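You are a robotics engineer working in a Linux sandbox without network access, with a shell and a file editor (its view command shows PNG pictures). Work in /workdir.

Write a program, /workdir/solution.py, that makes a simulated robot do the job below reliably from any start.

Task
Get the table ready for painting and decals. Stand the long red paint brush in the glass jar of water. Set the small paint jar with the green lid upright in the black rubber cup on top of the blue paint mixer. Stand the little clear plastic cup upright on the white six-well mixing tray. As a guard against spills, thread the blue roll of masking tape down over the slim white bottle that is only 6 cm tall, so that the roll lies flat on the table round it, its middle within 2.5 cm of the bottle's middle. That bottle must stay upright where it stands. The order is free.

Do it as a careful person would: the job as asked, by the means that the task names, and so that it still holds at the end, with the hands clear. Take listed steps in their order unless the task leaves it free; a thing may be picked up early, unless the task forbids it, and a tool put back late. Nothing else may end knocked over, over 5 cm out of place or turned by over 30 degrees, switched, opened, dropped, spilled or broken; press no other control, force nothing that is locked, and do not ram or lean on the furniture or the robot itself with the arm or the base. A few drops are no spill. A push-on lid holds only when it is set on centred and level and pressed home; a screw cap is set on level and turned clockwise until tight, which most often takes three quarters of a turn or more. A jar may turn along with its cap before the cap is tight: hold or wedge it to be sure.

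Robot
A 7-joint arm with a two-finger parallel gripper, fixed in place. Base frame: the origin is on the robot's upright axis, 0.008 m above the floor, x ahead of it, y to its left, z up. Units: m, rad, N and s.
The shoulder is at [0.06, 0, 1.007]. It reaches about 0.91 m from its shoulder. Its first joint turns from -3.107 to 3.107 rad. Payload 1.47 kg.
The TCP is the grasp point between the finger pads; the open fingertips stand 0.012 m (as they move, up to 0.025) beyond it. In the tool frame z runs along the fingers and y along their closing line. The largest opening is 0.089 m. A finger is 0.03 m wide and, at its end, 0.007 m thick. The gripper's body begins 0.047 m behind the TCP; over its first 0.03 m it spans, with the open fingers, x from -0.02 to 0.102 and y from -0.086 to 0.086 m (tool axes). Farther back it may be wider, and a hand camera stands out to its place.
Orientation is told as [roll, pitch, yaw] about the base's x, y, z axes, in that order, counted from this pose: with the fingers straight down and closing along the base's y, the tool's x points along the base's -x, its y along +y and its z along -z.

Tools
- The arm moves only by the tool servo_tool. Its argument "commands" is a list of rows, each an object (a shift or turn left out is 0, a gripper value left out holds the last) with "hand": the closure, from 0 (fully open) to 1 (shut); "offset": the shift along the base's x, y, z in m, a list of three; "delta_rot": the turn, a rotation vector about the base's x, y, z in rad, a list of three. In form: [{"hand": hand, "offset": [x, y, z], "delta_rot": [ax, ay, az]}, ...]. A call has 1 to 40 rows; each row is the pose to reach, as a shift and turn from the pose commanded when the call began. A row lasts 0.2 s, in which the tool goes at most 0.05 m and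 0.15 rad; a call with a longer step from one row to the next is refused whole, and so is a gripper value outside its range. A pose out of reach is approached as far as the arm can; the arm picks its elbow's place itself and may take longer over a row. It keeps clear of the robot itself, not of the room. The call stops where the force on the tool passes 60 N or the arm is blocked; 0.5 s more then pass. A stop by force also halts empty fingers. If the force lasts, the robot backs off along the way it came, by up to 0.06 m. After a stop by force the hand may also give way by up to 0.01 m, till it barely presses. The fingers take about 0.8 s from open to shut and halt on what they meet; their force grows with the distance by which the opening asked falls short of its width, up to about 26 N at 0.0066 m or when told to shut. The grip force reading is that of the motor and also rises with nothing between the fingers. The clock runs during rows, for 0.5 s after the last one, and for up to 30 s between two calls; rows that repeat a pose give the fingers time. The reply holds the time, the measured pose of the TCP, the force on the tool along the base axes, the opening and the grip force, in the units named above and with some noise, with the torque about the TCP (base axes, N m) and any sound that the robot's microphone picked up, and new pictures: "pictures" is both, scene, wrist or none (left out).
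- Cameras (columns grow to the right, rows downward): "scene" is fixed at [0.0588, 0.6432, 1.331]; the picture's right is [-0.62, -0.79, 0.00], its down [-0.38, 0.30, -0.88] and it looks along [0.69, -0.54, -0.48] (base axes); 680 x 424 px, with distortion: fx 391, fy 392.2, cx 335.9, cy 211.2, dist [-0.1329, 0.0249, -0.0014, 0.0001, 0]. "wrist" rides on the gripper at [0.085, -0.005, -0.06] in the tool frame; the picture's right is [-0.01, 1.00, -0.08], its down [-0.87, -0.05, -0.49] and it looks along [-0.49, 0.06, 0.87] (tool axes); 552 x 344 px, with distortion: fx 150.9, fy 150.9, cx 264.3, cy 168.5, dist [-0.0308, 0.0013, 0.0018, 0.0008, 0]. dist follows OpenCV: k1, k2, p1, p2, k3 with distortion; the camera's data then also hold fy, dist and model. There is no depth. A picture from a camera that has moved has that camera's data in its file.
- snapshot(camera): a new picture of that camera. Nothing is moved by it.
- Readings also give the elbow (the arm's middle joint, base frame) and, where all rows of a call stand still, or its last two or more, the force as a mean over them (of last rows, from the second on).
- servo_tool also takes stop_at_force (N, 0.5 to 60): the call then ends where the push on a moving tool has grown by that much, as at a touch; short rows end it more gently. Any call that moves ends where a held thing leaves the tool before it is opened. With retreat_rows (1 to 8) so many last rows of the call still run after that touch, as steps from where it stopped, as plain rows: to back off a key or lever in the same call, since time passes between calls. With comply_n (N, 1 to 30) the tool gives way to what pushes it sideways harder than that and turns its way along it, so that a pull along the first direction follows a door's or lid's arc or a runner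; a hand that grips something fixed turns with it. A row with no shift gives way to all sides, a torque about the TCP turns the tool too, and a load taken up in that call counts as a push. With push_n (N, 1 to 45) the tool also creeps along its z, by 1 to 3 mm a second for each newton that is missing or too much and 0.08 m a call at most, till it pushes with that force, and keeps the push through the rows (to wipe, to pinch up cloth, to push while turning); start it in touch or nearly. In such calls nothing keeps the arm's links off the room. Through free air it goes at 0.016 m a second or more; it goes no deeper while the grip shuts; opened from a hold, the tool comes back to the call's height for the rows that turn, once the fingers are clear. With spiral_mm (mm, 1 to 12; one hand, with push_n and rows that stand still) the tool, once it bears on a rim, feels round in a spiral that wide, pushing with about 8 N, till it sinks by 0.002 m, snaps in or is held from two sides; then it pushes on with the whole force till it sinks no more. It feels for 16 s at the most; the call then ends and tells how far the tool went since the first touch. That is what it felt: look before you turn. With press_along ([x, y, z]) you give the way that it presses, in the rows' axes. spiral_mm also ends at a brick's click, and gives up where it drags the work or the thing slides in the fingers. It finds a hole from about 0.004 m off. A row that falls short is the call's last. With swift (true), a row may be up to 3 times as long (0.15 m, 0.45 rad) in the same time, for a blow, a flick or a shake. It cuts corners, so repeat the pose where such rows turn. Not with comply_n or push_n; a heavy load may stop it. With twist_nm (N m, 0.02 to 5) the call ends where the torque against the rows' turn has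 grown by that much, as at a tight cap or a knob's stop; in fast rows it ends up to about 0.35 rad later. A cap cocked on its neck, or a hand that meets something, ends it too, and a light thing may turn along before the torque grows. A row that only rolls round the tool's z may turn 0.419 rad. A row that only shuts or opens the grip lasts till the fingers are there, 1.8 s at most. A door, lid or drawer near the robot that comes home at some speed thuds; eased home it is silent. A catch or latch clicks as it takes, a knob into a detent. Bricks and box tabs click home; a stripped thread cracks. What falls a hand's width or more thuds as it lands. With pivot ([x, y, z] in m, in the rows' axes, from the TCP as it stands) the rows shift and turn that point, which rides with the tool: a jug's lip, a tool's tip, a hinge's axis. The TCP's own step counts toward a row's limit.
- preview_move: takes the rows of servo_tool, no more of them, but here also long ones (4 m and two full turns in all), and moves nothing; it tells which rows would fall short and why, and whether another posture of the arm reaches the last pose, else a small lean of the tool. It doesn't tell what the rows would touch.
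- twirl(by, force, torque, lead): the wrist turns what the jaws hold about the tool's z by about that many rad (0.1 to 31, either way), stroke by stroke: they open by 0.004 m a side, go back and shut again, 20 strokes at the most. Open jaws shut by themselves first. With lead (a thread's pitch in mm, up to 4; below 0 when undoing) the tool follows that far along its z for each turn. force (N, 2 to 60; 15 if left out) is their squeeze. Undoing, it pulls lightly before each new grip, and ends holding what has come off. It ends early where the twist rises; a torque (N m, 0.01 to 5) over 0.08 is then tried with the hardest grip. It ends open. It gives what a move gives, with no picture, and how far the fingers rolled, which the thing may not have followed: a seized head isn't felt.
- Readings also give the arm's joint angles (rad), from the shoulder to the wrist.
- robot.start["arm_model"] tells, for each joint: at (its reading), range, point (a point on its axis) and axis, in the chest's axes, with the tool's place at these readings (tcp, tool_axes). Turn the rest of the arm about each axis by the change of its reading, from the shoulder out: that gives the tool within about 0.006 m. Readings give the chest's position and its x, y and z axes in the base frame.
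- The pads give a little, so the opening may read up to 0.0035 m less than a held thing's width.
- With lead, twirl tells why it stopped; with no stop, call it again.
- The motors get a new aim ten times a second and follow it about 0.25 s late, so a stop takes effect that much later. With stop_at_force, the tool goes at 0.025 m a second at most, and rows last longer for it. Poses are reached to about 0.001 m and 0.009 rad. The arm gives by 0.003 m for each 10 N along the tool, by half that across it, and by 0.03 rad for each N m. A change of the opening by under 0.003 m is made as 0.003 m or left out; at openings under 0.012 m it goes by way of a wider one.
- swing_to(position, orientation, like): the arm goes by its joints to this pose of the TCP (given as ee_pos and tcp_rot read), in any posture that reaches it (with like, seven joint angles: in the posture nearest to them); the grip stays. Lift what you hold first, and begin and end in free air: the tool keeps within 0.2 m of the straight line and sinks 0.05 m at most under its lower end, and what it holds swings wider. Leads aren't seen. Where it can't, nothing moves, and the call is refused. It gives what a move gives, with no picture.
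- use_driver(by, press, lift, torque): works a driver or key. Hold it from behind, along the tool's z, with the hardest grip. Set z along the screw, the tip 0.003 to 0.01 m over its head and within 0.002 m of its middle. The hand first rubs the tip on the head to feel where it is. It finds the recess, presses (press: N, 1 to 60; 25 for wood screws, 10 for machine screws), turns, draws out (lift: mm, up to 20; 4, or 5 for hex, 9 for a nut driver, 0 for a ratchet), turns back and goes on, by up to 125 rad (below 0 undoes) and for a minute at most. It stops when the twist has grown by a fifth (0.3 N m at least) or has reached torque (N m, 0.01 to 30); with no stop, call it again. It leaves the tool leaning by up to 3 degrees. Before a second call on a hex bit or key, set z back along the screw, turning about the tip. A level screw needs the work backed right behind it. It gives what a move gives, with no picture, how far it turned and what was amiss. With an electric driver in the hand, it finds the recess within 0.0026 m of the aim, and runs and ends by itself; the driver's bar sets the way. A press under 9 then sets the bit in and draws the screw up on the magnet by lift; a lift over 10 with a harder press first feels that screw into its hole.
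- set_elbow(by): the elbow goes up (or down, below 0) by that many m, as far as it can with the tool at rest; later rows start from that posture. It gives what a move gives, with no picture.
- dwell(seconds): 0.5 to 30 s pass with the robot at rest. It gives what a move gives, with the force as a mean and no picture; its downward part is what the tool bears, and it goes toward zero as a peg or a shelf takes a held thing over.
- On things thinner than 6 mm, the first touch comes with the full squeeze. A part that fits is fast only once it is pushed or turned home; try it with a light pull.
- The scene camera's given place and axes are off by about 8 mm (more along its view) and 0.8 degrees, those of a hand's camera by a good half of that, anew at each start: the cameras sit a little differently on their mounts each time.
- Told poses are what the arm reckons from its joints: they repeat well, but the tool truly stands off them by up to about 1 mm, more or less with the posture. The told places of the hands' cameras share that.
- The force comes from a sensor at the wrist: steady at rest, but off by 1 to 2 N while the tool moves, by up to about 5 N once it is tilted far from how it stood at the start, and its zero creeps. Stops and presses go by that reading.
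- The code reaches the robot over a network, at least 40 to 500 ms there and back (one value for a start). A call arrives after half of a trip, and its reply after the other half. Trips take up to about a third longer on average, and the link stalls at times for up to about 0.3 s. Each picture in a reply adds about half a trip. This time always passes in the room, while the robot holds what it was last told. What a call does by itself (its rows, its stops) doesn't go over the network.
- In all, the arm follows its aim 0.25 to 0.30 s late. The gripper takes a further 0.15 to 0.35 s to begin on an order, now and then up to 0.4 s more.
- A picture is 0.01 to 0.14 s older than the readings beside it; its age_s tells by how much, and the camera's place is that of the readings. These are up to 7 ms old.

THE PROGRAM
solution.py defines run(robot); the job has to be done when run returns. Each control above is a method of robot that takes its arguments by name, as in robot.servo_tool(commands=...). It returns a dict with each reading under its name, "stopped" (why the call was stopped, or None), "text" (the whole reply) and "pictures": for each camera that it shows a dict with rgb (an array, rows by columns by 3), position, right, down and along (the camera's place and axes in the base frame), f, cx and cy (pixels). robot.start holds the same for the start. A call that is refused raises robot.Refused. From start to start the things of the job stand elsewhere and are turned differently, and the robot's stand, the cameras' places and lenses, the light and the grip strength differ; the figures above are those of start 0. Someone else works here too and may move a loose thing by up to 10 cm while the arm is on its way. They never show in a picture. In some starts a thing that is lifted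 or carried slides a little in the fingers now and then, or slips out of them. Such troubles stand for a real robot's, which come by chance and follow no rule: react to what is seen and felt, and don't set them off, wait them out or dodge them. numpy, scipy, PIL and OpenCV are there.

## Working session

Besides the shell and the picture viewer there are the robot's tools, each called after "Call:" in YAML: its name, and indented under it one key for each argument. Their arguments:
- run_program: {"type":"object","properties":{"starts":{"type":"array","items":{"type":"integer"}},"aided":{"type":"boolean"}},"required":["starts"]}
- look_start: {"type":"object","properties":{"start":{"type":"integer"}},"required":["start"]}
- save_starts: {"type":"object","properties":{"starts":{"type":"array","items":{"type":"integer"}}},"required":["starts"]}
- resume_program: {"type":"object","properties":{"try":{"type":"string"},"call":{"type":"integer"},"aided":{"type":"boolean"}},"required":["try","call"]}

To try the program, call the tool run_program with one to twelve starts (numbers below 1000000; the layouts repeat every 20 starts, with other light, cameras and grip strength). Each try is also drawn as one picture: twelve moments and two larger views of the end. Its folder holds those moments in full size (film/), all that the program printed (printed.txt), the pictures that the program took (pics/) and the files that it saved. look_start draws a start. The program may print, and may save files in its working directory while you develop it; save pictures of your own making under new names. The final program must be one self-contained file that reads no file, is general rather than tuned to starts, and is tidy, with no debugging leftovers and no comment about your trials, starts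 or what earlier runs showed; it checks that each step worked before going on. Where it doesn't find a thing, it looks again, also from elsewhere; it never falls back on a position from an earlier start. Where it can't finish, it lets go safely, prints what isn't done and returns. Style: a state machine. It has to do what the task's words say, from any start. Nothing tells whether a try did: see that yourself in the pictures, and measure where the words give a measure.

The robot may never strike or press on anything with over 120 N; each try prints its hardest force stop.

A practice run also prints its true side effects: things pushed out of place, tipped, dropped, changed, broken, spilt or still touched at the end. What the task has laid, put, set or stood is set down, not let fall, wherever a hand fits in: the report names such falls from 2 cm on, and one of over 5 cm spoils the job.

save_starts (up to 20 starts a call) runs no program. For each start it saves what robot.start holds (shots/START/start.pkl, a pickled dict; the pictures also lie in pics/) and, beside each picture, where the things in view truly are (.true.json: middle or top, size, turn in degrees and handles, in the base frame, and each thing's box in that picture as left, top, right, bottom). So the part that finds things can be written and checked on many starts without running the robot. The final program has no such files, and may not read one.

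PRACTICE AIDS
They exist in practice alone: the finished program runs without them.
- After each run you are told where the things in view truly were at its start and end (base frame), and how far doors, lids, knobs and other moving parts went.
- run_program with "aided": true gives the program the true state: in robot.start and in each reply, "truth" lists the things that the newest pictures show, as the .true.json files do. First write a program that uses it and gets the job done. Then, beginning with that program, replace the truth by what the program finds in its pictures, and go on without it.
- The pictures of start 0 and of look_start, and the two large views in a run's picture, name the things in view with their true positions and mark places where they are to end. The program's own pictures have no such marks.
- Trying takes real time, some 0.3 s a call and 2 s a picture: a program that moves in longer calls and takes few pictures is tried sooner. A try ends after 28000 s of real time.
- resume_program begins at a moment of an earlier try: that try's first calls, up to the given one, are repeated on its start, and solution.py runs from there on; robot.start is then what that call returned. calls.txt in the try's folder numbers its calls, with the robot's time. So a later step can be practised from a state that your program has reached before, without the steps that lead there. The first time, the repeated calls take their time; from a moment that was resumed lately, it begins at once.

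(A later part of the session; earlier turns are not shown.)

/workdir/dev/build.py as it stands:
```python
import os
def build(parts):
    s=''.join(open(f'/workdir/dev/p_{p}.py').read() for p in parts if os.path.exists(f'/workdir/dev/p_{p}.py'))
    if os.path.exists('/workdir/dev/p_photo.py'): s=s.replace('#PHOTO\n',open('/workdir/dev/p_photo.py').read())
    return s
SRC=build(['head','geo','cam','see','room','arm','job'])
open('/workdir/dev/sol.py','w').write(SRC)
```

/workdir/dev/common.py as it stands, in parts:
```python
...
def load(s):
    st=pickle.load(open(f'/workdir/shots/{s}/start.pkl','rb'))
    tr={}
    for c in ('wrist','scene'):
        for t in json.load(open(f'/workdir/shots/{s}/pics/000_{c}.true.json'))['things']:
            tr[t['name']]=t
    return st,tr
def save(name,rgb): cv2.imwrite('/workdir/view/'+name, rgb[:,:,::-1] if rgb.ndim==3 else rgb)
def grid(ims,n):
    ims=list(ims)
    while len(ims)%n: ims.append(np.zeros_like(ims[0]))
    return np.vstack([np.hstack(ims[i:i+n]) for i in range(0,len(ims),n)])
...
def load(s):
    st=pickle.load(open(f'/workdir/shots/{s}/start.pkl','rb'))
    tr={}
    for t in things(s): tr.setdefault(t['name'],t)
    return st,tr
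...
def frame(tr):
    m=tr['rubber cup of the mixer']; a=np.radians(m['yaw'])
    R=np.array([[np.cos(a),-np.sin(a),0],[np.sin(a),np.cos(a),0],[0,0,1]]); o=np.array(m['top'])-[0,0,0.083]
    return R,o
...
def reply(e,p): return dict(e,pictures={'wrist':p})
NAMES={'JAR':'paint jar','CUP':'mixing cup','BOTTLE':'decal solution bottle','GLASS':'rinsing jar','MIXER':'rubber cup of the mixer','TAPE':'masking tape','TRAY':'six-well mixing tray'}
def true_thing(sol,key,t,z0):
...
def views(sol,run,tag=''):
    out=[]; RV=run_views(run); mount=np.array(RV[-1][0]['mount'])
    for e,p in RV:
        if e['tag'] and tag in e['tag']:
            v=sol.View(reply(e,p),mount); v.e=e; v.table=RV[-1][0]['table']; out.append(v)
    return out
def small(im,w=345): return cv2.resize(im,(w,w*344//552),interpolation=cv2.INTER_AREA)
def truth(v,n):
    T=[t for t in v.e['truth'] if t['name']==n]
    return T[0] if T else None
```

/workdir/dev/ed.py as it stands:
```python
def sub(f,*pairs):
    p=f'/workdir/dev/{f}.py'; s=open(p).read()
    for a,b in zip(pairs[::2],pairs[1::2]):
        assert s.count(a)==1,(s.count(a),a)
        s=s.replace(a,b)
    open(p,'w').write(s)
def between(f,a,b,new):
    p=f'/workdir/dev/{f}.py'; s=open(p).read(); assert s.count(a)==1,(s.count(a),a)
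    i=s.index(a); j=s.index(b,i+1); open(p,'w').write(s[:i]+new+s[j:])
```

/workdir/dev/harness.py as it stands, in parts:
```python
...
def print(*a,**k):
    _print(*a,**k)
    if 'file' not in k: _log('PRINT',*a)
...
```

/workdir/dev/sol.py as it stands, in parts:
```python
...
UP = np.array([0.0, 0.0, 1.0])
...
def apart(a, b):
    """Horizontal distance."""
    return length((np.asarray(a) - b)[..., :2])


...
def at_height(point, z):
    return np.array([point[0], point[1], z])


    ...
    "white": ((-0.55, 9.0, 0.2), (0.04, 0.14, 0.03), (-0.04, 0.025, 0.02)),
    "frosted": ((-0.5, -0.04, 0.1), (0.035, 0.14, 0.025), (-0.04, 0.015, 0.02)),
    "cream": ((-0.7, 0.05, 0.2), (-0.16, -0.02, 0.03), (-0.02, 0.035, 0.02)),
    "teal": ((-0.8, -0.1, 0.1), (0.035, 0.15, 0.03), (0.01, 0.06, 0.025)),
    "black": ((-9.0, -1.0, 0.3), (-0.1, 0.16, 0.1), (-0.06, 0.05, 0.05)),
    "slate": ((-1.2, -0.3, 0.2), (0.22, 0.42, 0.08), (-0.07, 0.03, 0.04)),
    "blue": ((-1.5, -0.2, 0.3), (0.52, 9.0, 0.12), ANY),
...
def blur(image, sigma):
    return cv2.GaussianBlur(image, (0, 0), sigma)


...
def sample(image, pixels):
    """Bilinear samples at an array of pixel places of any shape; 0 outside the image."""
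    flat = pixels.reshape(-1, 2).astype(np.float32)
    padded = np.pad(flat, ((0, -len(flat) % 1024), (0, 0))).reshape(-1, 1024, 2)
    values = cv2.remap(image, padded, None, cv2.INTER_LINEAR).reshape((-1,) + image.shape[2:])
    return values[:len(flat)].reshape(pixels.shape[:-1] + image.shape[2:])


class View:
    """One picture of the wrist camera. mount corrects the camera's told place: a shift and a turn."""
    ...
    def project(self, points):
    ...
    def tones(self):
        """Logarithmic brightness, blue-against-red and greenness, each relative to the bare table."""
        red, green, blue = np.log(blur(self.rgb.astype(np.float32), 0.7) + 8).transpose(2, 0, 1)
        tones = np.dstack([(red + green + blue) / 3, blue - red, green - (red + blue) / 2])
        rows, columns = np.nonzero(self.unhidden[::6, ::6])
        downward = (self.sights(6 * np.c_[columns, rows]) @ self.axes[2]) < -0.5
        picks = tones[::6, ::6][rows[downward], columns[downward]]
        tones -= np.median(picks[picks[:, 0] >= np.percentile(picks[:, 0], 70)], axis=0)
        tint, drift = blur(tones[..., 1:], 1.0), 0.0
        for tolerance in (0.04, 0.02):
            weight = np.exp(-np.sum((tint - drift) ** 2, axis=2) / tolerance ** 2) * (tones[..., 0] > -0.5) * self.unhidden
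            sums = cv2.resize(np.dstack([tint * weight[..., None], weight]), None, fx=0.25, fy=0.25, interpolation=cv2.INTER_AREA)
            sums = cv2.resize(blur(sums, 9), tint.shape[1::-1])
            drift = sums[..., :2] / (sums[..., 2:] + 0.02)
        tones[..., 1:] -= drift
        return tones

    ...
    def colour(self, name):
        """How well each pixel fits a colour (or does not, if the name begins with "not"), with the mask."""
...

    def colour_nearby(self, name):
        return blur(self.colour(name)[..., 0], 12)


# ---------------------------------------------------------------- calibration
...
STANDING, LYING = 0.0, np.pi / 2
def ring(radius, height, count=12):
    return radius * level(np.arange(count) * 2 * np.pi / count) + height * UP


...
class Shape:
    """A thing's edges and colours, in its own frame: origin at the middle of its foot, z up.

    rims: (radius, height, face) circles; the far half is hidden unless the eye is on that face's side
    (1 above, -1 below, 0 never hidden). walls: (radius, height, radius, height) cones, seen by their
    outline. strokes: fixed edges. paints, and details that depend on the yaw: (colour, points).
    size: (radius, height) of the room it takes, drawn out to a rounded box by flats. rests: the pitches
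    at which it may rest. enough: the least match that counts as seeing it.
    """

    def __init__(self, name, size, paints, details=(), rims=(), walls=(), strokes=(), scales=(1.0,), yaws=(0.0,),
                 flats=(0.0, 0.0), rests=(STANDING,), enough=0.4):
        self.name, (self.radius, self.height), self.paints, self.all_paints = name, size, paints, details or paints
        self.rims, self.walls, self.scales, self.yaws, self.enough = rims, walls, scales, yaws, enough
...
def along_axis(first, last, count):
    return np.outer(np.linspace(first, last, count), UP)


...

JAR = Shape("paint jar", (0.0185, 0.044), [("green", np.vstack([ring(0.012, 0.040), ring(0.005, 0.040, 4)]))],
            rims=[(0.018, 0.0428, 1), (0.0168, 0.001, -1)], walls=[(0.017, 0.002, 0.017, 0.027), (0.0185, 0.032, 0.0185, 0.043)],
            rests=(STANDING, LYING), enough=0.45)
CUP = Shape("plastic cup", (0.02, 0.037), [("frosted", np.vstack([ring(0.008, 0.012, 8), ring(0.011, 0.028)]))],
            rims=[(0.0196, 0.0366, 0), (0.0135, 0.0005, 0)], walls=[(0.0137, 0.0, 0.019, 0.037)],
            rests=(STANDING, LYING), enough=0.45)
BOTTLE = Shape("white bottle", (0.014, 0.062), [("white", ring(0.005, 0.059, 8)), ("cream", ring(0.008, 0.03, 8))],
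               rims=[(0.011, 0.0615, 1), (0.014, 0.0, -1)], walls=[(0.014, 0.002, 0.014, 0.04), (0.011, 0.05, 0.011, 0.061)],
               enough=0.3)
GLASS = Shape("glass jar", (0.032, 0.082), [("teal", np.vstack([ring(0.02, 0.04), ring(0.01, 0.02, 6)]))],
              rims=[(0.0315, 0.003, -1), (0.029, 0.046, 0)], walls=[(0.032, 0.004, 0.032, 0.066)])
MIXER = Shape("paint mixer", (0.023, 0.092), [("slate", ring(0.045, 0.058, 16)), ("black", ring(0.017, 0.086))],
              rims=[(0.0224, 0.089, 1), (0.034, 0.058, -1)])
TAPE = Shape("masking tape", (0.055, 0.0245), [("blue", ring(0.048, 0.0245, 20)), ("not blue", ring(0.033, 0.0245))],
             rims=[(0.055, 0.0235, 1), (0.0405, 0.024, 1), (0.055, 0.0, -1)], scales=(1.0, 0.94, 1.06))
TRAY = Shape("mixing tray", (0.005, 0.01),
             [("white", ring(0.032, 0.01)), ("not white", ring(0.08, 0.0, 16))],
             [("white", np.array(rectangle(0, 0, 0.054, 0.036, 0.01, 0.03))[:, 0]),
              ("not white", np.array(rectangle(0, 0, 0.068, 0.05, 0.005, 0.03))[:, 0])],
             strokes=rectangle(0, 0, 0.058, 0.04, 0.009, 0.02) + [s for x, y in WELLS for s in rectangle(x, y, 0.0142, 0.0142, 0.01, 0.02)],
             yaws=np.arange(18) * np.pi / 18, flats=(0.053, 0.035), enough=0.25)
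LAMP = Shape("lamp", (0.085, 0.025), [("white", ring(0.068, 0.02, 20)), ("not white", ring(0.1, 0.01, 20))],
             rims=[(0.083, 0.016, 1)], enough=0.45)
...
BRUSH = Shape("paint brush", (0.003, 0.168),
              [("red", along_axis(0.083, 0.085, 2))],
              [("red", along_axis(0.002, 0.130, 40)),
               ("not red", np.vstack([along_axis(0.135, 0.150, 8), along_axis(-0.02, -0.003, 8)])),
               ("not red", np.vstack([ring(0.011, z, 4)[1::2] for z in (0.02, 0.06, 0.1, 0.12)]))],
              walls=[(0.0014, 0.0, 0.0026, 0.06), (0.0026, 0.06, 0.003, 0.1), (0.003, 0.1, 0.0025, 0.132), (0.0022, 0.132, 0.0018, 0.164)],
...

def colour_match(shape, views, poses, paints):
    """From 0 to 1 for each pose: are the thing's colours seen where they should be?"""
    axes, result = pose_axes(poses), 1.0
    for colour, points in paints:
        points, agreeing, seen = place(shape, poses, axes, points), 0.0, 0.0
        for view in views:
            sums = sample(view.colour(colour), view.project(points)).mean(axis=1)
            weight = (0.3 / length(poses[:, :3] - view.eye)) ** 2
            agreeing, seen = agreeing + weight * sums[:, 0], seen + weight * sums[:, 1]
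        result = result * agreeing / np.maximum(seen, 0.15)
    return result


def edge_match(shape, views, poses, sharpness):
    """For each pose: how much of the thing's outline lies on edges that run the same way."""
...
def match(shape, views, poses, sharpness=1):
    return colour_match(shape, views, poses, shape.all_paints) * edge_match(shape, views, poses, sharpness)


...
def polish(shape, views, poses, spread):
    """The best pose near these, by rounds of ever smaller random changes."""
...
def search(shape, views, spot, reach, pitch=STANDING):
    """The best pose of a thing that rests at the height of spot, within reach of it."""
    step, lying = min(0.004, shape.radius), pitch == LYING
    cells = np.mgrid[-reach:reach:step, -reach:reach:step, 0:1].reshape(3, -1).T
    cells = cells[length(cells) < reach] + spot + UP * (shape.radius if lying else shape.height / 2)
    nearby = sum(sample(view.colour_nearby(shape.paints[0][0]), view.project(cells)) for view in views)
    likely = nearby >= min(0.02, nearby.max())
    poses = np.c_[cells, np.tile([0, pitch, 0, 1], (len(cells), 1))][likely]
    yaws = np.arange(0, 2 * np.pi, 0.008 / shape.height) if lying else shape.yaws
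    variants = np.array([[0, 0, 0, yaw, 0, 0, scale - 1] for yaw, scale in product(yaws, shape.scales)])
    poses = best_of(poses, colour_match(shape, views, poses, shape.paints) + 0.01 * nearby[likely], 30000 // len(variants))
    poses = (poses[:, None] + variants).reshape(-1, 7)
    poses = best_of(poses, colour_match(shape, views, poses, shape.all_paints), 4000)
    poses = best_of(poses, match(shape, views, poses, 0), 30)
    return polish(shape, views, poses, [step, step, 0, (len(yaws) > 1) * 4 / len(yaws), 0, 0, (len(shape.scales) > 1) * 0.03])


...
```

View /workdir/view/a.png

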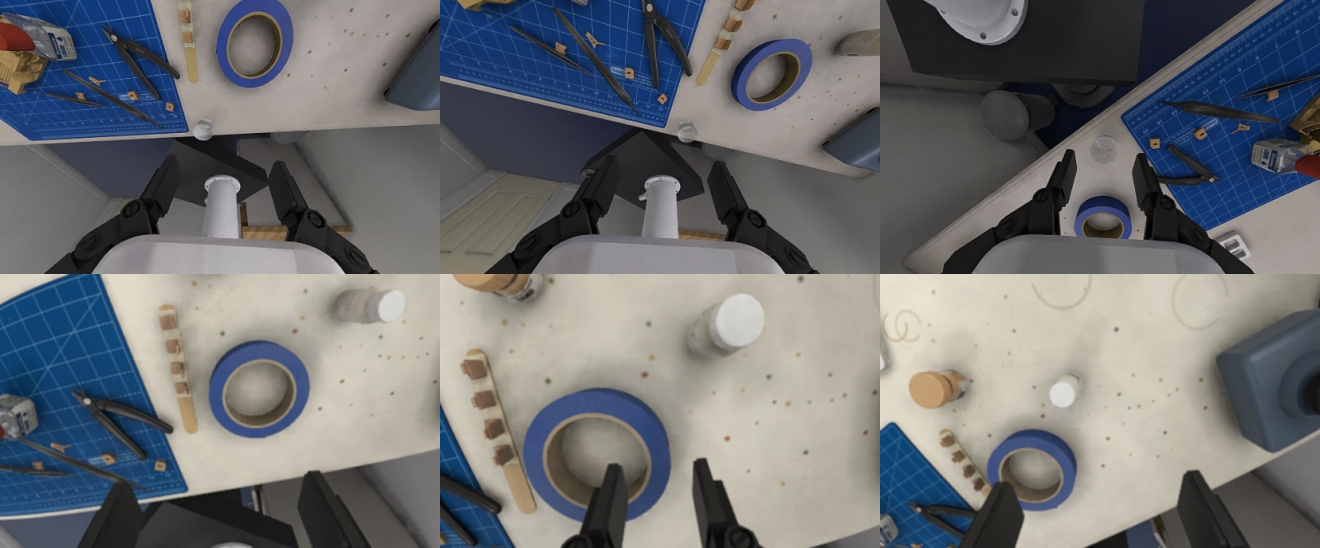

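```bash
cd /workdir/dev; for s in 1 3 8; do echo $s; awk '/STATE/{printf "%s ", substr($2,1,9)} /^   #/{match($0,/q=\[[^]]*\]/); q=substr($0,RSTART+3,RLENGTH-4); split(q,a,", "); k=a[3]"/"a[5]"/"a[6]; if(k!=o) printf "%s ",k; o=k}' ../runs/010_start$s/out.txt | sed 's/0\././g' | cut -c1-900; echo; done
cat > t_x.py <<'E'
import build,sol
from sol import *
from common import *
for v in views(sol,'010_start10','plastic cup')[:3]:
    t=truth(v,'mixing cup'); th=search(CUP,[v],at_height(t['centre'],v.table),.01); print(np.round(np.median(sample(v.tones,v.project(np.array(t['centre'])+ring(.008,0))),0),3),np.round(np.median(sample(v.tones,v.project(np.array(t['centre'])+ring(.028,0))),0),3),edge_match(CUP,[v],th.pose[None],1),th.score)
E
python t_x.py
```

```text
1
survey: -.1/-.0/.8 -.2/-.2/.8 .1/.1/.8 -.1/-.1/.8 .1/.1/.8 -.1/.2/-.3 -.1/.3/-.3 -.1/.4/-.2 choose: locate:pa .4/.3/.4 .4/.4/.4 approach: .5/-.2/.7 .8/-.1/.8 .9/-.3/.7 .8/-.1/.9 .6/-.2/.7 .6/-.3/.7 grasp:pai .6/-.3/.6 lift:pain .6/-.2/.7 align:pai .6/.1/-.7 set_down: .2/.7/-.4 .3/.5/-.6 .3/.4/-.6 .3/.4/-.7 release:p .2/.9/-.4 verify:pa choose:pa locate:pa 1.1/-.2/.7 1.2/-.2/.7 approach: .9/-.6/.5 .8/-.7/.5 grasp:pai .8/-.8/.4 lift:pain .8/-.7/.5 align:pai 1.1/-.3/.4 set_down: .9/-.5/.5 .8/-.5/.5 .8/-.6/.5 .9/-.5/.6 align:pai 1.0/-.3/.4 set_down: .6/-.7/.0 .4/-.7/-.0 release:p .5/-.7/-.0 .9/-.5/.1 verify:pa choose:pa 2.5/-.6/.9 .1/.1/.8 locate:pl .2/.1/.7 .3/.2/.8 approach: .1/.3/.2 grasp:pla .0/.7/.0 lift:plas .1/.4/.1 align:pla .2/-.2/.5 set_down: .2/-.2/.7 release:p .2/-.2/.8 verify:pl choose:pl locate:ma .1/.0/.7 .2/.0/.7 approach: .1/-.1/.4 .1/-.1/.3 grasp:mas .1/-.2/.2 lift:mask .1/

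3
survey: -.1/-.1/.8 -.2/-.2/.8 .0/.0/.8 .2/.1/.8 -.0/-.0/.8 -.2/-.1/.8 -.4/-.3/.8 -.3/-.3/.8 -.2/-.2/.8 .0/-.2/-.2 .0/-.1/-.2 -.1/.0/-.2 choose: locate:pa .0/.0/.4 .1/.1/.4 approach: -.3/-.0/1.0 -.3/.1/.7 -.3/.1/.6 grasp:pai lift:pain -.3/.1/.7 align:pai -.1/-.4/.2 .4/-2.7/.3 set_down: .2/-2.1/.2 .3/-2.4/.4 .3/-2.5/.4 release:p .2/-1.8/.2 verify:pa choose:pa locate:pa .5/-.0/.7 .6/-.0/.7 approach: .5/-.3/.4 grasp:pai .4/-.4/.3 lift:pain .5/-.3/.4 align:pai .4/-.2/.4 set_down: .4/-.3/.5 .4/-.4/.5 release:p .5/-.2/.7 verify:pa .5/-.3/.7 choose:pa .3/.3/.8 -.1/-.0/.8 locate:pl -.0/-.0/.8 .2/.2/.8 -.0/.4/-.2 -.1/.4/-.2 -.1/.5/-.2 .6/.2/1.0 .7/.2/1.0 approach: .7/.5/.3 .7/.4/.2 grasp:pla .8/.3/.0 lift:plas .7/.5/.2 align:pla .6/-.6/.5 set_down: .6/-.6/.6 release:p .6/-.5/.7 verify:pl choose:pl .6/.5/.9 .0/.0/.8 locate:ma -.1/-.1/.8 .1/.1/.8 -.0/.2/-.2 -.1/.3/-.2 -.1/.4/-.2 .4/-.1/.8 .5/-.2/.8 

8
survey: -.1/-.1/.8 -.2/-.2/.8 .1/.0/.8 -.1/-.1/.8 .0/.0/.8 -.1/.1/-.3 -.2/.2/-.3 -.2/.4/-.3 choose: locate:pa .4/.5/.4 .5/.5/.4 approach: .7/-.3/.7 .6/-.3/.6 grasp:pai .6/-.4/.6 lift:pain .6/-.3/.7 align:pai .3/2.7/.4 set_down: -.2/3.0/.2 recover:p .5/2.7/-.9 .6/2.8/-1.1 choose:pa 2.0/2.4/-1.1 .0/.0/.8 locate:pa .1/-.1/1.0 -.0/-.0/-.5 .0/.0/.3 .1/.1/.3 approach: .1/-.0/.6 grasp:pai .1/-.1/.6 lift:pain align:pai -.3/2.7/.4 set_down: -.5/2.8/.2 -.6/2.9/.4 -.7/3.0/.5 release:p -.7/2.5/.1 verify:pa choose:pa -2.3/.9/1.1 .1/.1/.8 locate:pa .1/-.0/1.0 .1/-.0/.9 .2/.0/.7 approach: .2/-.0/.3 .2/-.1/.3 grasp:pai .1/-.1/.2 lift:pain .1/-.1/.3 align:pai .0/-.0/.3 set_down: .0/-.0/.4 .0/-.0/.3 release:p .0/-.0/.5 verify:pa choose:pa locate:pl .2/.1/1.0 .3/.2/1.0 approach: 1.1/.2/.6 grasp:pla 1.3/.1/.4 lift:plas 1.1/.2/.6 align:pla .9/-1.0/.6 set_down: .9/-1.0/.7 .8/-1.0/.7 release:p .9/-.9/.8 verify

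[-0.048  0.079 -0.   ] [-0.069 -0.    -0.001] [0.63327174] 0.4741026333573182
[-0.121  0.052  0.005] [-0.111 -0.004 -0.001] [0.65096901] 0.6141426103427756
[0.206 0.034 0.001] [ 0.282 -0.024  0.001] [0.12817907] 0.006512751479749608
```

```bash
cd /workdir/dev; python - <<'E'
from ed import *
between('p_photo','        tones -= np.median','        return tones','''        tones -= np.median(picks[picks[:, 0] > np.percentile(picks[:, 0], 90) - 0.35], axis=0)
        coarse, mask = (cv2.resize(image, None, fx=0.25, fy=0.25, interpolation=cv2.INTER_AREA)
                        for image in (tones, self.unhidden))
        drift = 0.0
        for tolerance in (0.05, 0.03, 0.02):
            weight = mask * np.exp(-np.sum(((coarse - drift) / np.float32([0.4, tolerance, tolerance])) ** 2, axis=2))
            drift = blur(coarse * weight[..., None], 10) / (blur(weight, 10)[..., None] + 0.02)
        tones -= cv2.resize(drift, tones.shape[1::-1])
''')
sub('p_photo','''
    def colour_nearby(self, name):
        return blur(self.colour(name)[..., 0], 12)
''','')
sub('p_cam','"frosted": ((-0.5, -0.04, 0.1)','"frosted": ((-0.45, 0.04, 0.1)','"cream": ((-0.7, 0.05, 0.2)','"cream": ((-0.7, 0.15, 0.2)','"teal": ((-0.8, -0.1, 0.1)','"teal": ((-0.8, -0.03, 0.1)','"black": ((-9.0, -1.0, 0.3)','"black": ((-9.0, -0.85, 0.3)','"slate": ((-1.2, -0.3, 0.2)','"slate": ((-1.2, -0.2, 0.2)')
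sub('p_see',
'(colour, points).','(colour, share, points),\n    where that share of the points has to show the colour for a full match.',
'("green", np','("green", 0.6, np','("frosted", np','("frosted", 0.7, np',
'("white", ring(0.005, 0.059, 8)), ("cream", ring(0.008, 0.03, 8))','("white", 0.8, ring(0.006, 0.06, 8)), ("cream", 0.3, ring(0.011, 0.034))',
'("teal", np','("teal", 0.7, np','("slate", ring','("slate", 0.6, ring','("black", ring','("black", 0.7, ring','("blue", ring','("blue", 0.9, ring','("not blue", ring','("not blue", 0.9, ring',
'("white", ring(0.032','("white", 0.5, ring(0.032','("not white", ring(0.08','("not white", 0.9, ring(0.08','("white", np.array(rect','("white", 0.8, np.array(rect','("not white", np.array(rect','("not white", 0.85, np.array(rect',
'("white", ring(0.068','("white", 0.9, ring(0.068','("not white", ring(0.1,','("not white", 0.8, ring(0.1,',
'("red", along_axis(0.083','("red", 1.0, along_axis(0.083','("red", along_axis(0.002','("red", 1.0, along_axis(0.002','("not red", np.vstack([along','("not red", 1.0, np.vstack([along','("not red", np.vstack([ring','("not red", 1.0, np.vstack([ring',
'def colour_match(shape, views, poses, paints):','def colour_match(shape, views, poses, paints, most=1.0):','for colour, points in paints','for colour, share, points in paints',
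'result * agreeing / np.maximum(seen, 0.15)','result * np.minimum(agreeing / np.maximum(seen, 0.15) / share, most)',
'''    nearby = sum(sample(view.colour_nearby(shape.paints[0][0]), view.project(cells)) for view in views)
''','''    colour, _, points = shape.paints[0]
    probes = cells if lying else cells + points[0] - UP * shape.height / 2
    nearby = sum(sample(blur(view.colour(colour)[..., 0], 20), view.project(probes)) for view in views)
''','min(0.02, nearby.max())','min(0.005 * (reach > 0.2), nearby.max())',
'poses, shape.paints) + 0.01','poses, shape.paints, 9) + 0.01','poses, shape.all_paints), 4000','poses, shape.all_paints, 9), 4000')
E
cat > t_e.py <<'E'
# true vs false scores in the views the program really used
import build,sol,sys
from sol import *
from common import *
from multiprocessing import Pool
cv2.setNumThreads(1)
N=dict(NAMES,BRUSH='paint brush',LAMP=None); cm=sol.colour_match
OWN={'BRUSH':'paint brush','JAR':'paint jar','CUP':'plastic cup','TAPE':'masking tape'}; GOAL={'GLASS':'paint brush','MIXER':'paint jar','TRAY':'plastic cup','BOTTLE':'masking tape'}
keys=sys.argv[2:] or N
def job(r):
    V=views(sol,r); T={}
    for v in V:
        for t in v.e['truth']:
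            if t['name']=='paint jar' and 'paint jar' in T: continue
            T.setdefault(t['name'],t)
    R,o=frame(T); z0=o[2]; out=[]
    S=[v for v in V if v.e['tag']=='survey:']; S=S[:2]+S[-5:]
    for key in keys:
        n=N[key]; sh=getattr(sol,key); c0=np.array(T[n].get('centre',T[n].get('top'))) if n else o+R@[.05,.293,0]
        if key=='JAR': c0=min((np.array(t['centre']) for v in S for t in v.e['truth'] if t['name']==n),key=lambda c:apart(c,o))
        cases=[('survey',S,.7)]
        if key in OWN: cases+=[('locate',[v for v in V if v.e['tag']=='locate:'+OWN[key]][:2],.18),('hover',[v for v in V if v.e['tag']=='approach:'+OWN[key]][:1],.13)]
        if key in GOAL: cases+=[('align',[v for v in V if v.e['tag']=='align:'+GOAL[key]][:1],.13)]
        for nm,W,reach in cases:
            if not W: continue
            C=[np.array(t.get('centre',t.get('top'))) for t in W[-1].e['truth'] if t['name']==n]; c=min(C,key=lambda c:apart(c,c0)) if C and nm!='survey' else c0
            sp=at_height(o+R@[-.2,0,0] if nm=='survey' else c0,z0)
            sol.colour_match=cm; th=search(sh,W,sp,reach,sh.rests[0])
            ly=search(sh,W,at_height(c,z0),.04,LYING).score if len(sh.rests)>1 else 0
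            sol.colour_match=lambda s,v,P,*p: cm(s,v,P,*p)*(apart(P[:,:3],c)>max(.06,sh.radius,sh.height*.7))
            fa=max((search(sh,W,sp,reach,p) for p in sh.rests),key=lambda t:t.score)
            out.append((key,nm,r,th.score,fa.score,1000*apart(th.middle,c),ly,np.round((fa.middle-o)@R,2)[:2].tolist()))
    return out
runs=[d[14:] for d in sorted(glob.glob(f'/workdir/runs/{sys.argv[1]}_start*'))]
with Pool(2,maxtasksperchild=1) as P: O=sum(P.map(job,runs,1),[])
for k in dict.fromkeys((o[0],o[1]) for o in O):
    X=[o for o in O if o[:2]==k]; a=min(X,key=lambda o:o[3]); b=max(X,key=lambda o:o[4]); c=max(X,key=lambda o:o[5])
    print(*k,f'true min {a[3]:.2f} ({a[2][9:]}) med {np.median([o[3] for o in X]):.2f} | false max {b[4]:.2f} ({b[2][9:]} {b[7]}) | err med {np.median([o[5] for o in X]):.1f} max {c[5]:.1f} ({c[2][9:]})',f'lying/standing {max(o[6]/(o[3]+1e-6) for o in X):.2f}' if a[6] else '')
E
export OMP_NUM_THREADS=1 OPENBLAS_NUM_THREADS=1; time python t_e.py 010
```

```text
JAR survey true min 0.77 (3) med 0.84 | false max 0.51 (2 [-0.64, 0.49]) | err med 0.9 max 1.5 (3) lying/standing 0.70
JAR locate true min 0.87 (3) med 0.91 | false max 0.37 (10 [-0.3, 0.03]) | err med 0.7 max 1.3 (3) lying/standing 0.68
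JAR hover true min 0.87 (11) med 0.91 | false max 0.03 (11 [-0.06, 0.03]) | err med 0.7 max 1.6 (2) lying/standing 0.71
CUP survey true min 0.26 (3) med 0.62 | false max 0.58 (1 [-0.42, -0.36]) | err med 1.0 max 540.0 (3) lying/standing 1.34
CUP locate true min 0.53 (1) med 0.69 | false max 0.46 (1 [-0.47, -0.12]) | err med 1.0 max 1.7 (3) lying/standing 0.73
CUP hover true min 0.56 (2) med 0.68 | false max 0.42 (4 [-0.21, -0.22]) | err med 1.2 max 2.0 (1) lying/standing 0.65
BOTTLE survey true min 0.53 (3) med 0.76 | false max 0.40 (1 [0.15, 0.35]) | err med 1.0 max 1.9 (6) 
BOTTLE align true min 0.66 (1) med 0.71 | false max 0.28 (2 [-0.26, 0.23]) | err med 1.1 max 1.7 (1) 
GLASS survey true min 0.36 (3) med 0.78 | false max 0.28 (6 [-0.34, 0.27]) | err med 1.2 max 3.1 (3) 
GLASS align true min 0.37 (10) med 0.79 | false max 0.28 (3 [0.21, 0.17]) | err med 3.5 max 16.3 (3) 
MIXER survey true min 0.81 (2) med 0.87 | false max 0.12 (8 [-0.28, -0.34]) | err med 1.9 max 3.0 (4) 
MIXER align true min 0.91 (1) med 0.94 | false max 0.12 (11 [0.05, 0.09]) | err med 1.7 max 1.9 (10) 
TAPE survey true min 0.97 (2) med 0.98 | false max 0.31 (4 [-0.58, -0.14]) | err med 1.0 max 1.9 (3) 
TAPE locate true min 0.98 (11) med 0.99 | false max 0.20 (11 [-0.48, -0.02]) | err med 0.7 max 1.9 (3) 
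TAPE hover true min 0.97 (11) med 0.98 | false max 0.21 (2 [-0.44, 0.02]) | err med 0.4 max 2.0 (1) 
TRAY survey true min 0.62 (1) med 0.70 | false max 0.44 (3 [-0.39, -0.41]) | err med 2.2 max 2.9 (1) 
TRAY align true min 0.78 (2) med 0.80 | false max 0.35 (3 [-0.33, 0.35]) | err med 1.0 max 2.2 (1) 
BRUSH survey true min 0.53 (1) med 0.74 | false max 0.25 (2 [-0.69, 0.04]) | err med 2.1 max 7.2 (2) 
BRUSH locate true min 0.57 (1) med 0.84 | false max 0.07 (10 [0.06, -0.05]) | err med 1.2 max 4.7 (1) 
BRUSH hover true min 0.39 (1) med 0.91 | false max 0.17 (1 [0.05, -0.05]) | err med 3.3 max 39.3 (1) 
LAMP survey true min 0.72 (2) med 0.87 | false max 0.72 (1 [-0.44, -0.4]) | err med 6.3 max 8.7 (4) 
real	2m39.102s
user	4m45.476s
sys	0m20.300s
```

```bash
cd /workdir/dev; cat > t_x.py <<'E'
import build,sol
from sol import *
from common import *
A=[];B=[]
W=[views(sol,'010_start3','survey')[-4],views(sol,'010_start3','align:paint b')[0],views(sol,'010_start10','align:paint b')[0],views(sol,'010_start1','approach:paint b')[0]]
for v in W:
    A.append(small(v.rgb)); t=v.tones; B.append(small(np.uint8(np.clip(128+np.dstack([-t[...,1]*500-t[...,2]*400,t[...,2]*900,t[...,1]*500-t[...,2]*400]),0,255)))); print(np.percentile(v.rgb.reshape(-1,3),[80,95],axis=0).tolist())
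v=W[3]; t=truth(v,'paint brush')
for th in (search(BRUSH,[v],at_height(t['centre'],v.table),.13,LYING),polish(BRUSH,[v],np.array([[*t['centre'],np.radians(t['yaw']),LYING,0,1]]),[.002,.002,0,.02,0,0,0])):
    P=th.pose[None]; print(np.round(th.pose,3),[float(round(colour_match(BRUSH,[v],P,[p])[0],2)) for p in BRUSH.all_paints],round(edge_match(BRUSH,[v],P,1)[0],2))
print(np.round(sample(v.tones,v.project(th.foot+np.outer(np.linspace(.005,.16,9),th.axis))),2).T)
save('a.png',grid(A+B,4))
E
python t_x.py
```

```text
[[229.0, 199.0, 184.0], [254.0, 224.0, 208.0]]
[[207.0, 180.0, 164.0], [235.0, 205.0, 187.0]]
[[162.0, 154.0, 150.0], [233.0, 231.0, 242.0]]
[[122.0, 117.0, 113.0], [166.0, 156.0, 146.0]]
[ 0.534 -0.046  0.769  5.566  1.571  0.     1.   ] [0.96, 0.96, 1.0] 0.59
[ 0.509 -0.019  0.767  2.375  1.571  0.     1.   ] [0.96, 0.98, 1.0] 0.64
[[-0.37 -0.48 -1.16 -1.44 -1.4  -1.57 -2.13 -1.64 -1.27]
 [-0.16 -0.21 -0.    0.04  0.07  0.09  0.08  0.08  0.05]
 [-0.08 -0.13  0.   -0.01 -0.01 -0.01  0.   -0.02 -0.01]]
```

View /workdir/view/a.png

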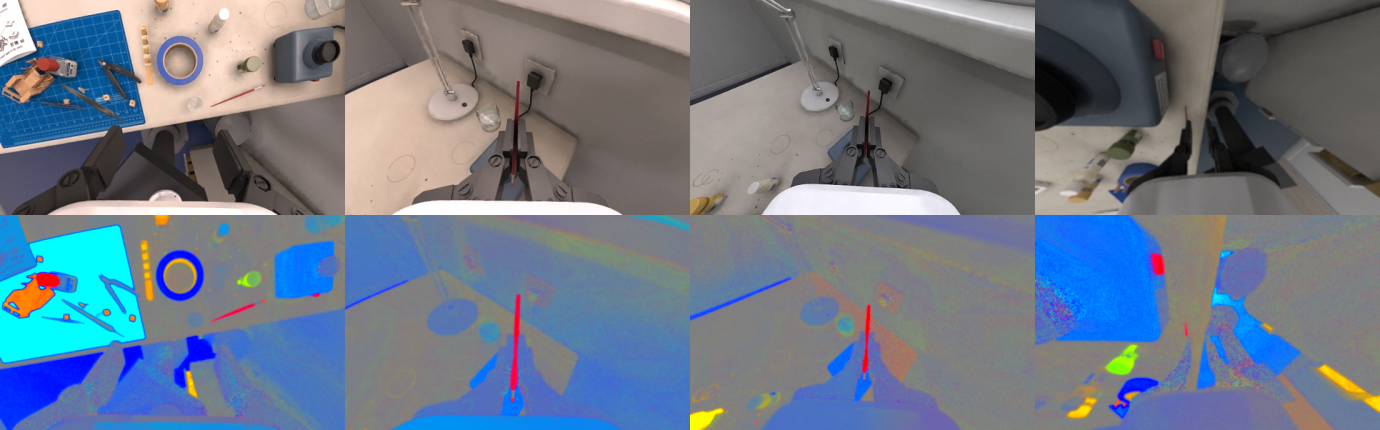

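```bash
cd /workdir/dev; cat > t_x.py <<'E'
import build,sol
from sol import *
from common import *
col={}
for s in range(60):
    st,tr=load(s); v=View(st,np.zeros(6))
    if 'masking tape' not in tr: continue
    z0=tr['masking tape']['foot_top_z'][0]
    for key,n in NAMES.items():
        if n not in tr: continue
        sh=getattr(sol,key); t=tr[n]; c=np.array(t.get('centre',t.get('top')))
        if sample(v.unhidden,v.project(c+ring(.04,0))).min()<1 or apart(c,v.eye)>.45: continue
        ap=sh.all_paints; sh.all_paints=[]
        th=polish(sh,[v],np.array([[c[0],c[1],z0+sh.height/2,np.radians(t['yaw']),0,0,1]]),[.004,.004,0,0,0,0,0]); sh.all_paints=ap
        for nm,_,P in ap:
            if not nm.startswith('not'): col.setdefault((key,nm),[]).append([*np.median(sample(v.tones,v.project(th.foot+P@th.axes.T)),0),s])
for k,c in col.items():
    c=np.array(c); print(k,len(c),*[np.round(np.percentile(c[:,i],[0,8,50,92,100]),3).tolist() for i in range(3)],c[np.argsort(np.abs(c[:,1]))[:5],3])
E
python t_x.py
```

```text
('JAR', 'green') 52 [-0.83, -0.746, -0.491, -0.343, -0.26] [-0.256, -0.232, -0.097, -0.041, 0.002] [0.05, 0.085, 0.119, 0.196, 0.225] [54. 28.  8. 46. 21.]
('CUP', 'frosted') 54 [-0.334, -0.215, -0.115, -0.032, 0.039] [0.02, 0.041, 0.052, 0.07, 0.078] [-0.013, -0.007, 0.001, 0.009, 0.014] [ 2. 29.  5. 41. 36.]
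('BOTTLE', 'white') 54 [-0.123, 0.042, 0.159, 0.273, 0.367] [-0.06, 0.047, 0.065, 0.096, 0.103] [-0.04, -0.023, -0.01, 0.003, 0.024] [ 2. 40. 29. 26. 34.]
('BOTTLE', 'cream') 54 [-0.386, -0.312, -0.211, -0.075, 0.041] [-0.114, -0.068, -0.043, 0.008, 0.033] [-0.025, -0.01, 0.004, 0.022, 0.029] [32. 50. 22. 16. 44.]
('MIXER', 'slate') 31 [-0.644, -0.484, -0.387, -0.253, -0.121] [0.214, 0.232, 0.27, 0.31, 0.352] [-0.051, -0.04, -0.016, 0.004, 0.011] [48.  2. 24. 40. 45.]
('MIXER', 'black') 31 [-1.36, -1.278, -1.116, -0.951, -0.889] [0.064, 0.089, 0.112, 0.151, 0.168] [-0.037, -0.029, -0.011, -0.002, 0.002] [40. 47. 45. 31. 54.]
('TAPE', 'blue') 54 [-0.822, -0.749, -0.599, -0.445, -0.317] [0.365, 0.507, 0.698, 0.889, 0.984] [-0.18, -0.172, -0.105, -0.06, 0.006] [38. 49. 36. 51.  7.]
('TRAY', 'white') 27 [-0.134, -0.101, 0.06, 0.152, 0.214] [0.032, 0.044, 0.058, 0.071, 0.096] [-0.018, -0.016, -0.007, -0.002, -0.0] [21. 39. 51. 49. 14.]
('GLASS', 'teal') 8 [-0.349, -0.346, -0.292, -0.179, -0.153] [0.06, 0.068, 0.091, 0.112, 0.118] [0.016, 0.023, 0.032, 0.046, 0.055] [26. 24. 27. 13. 52.]
```

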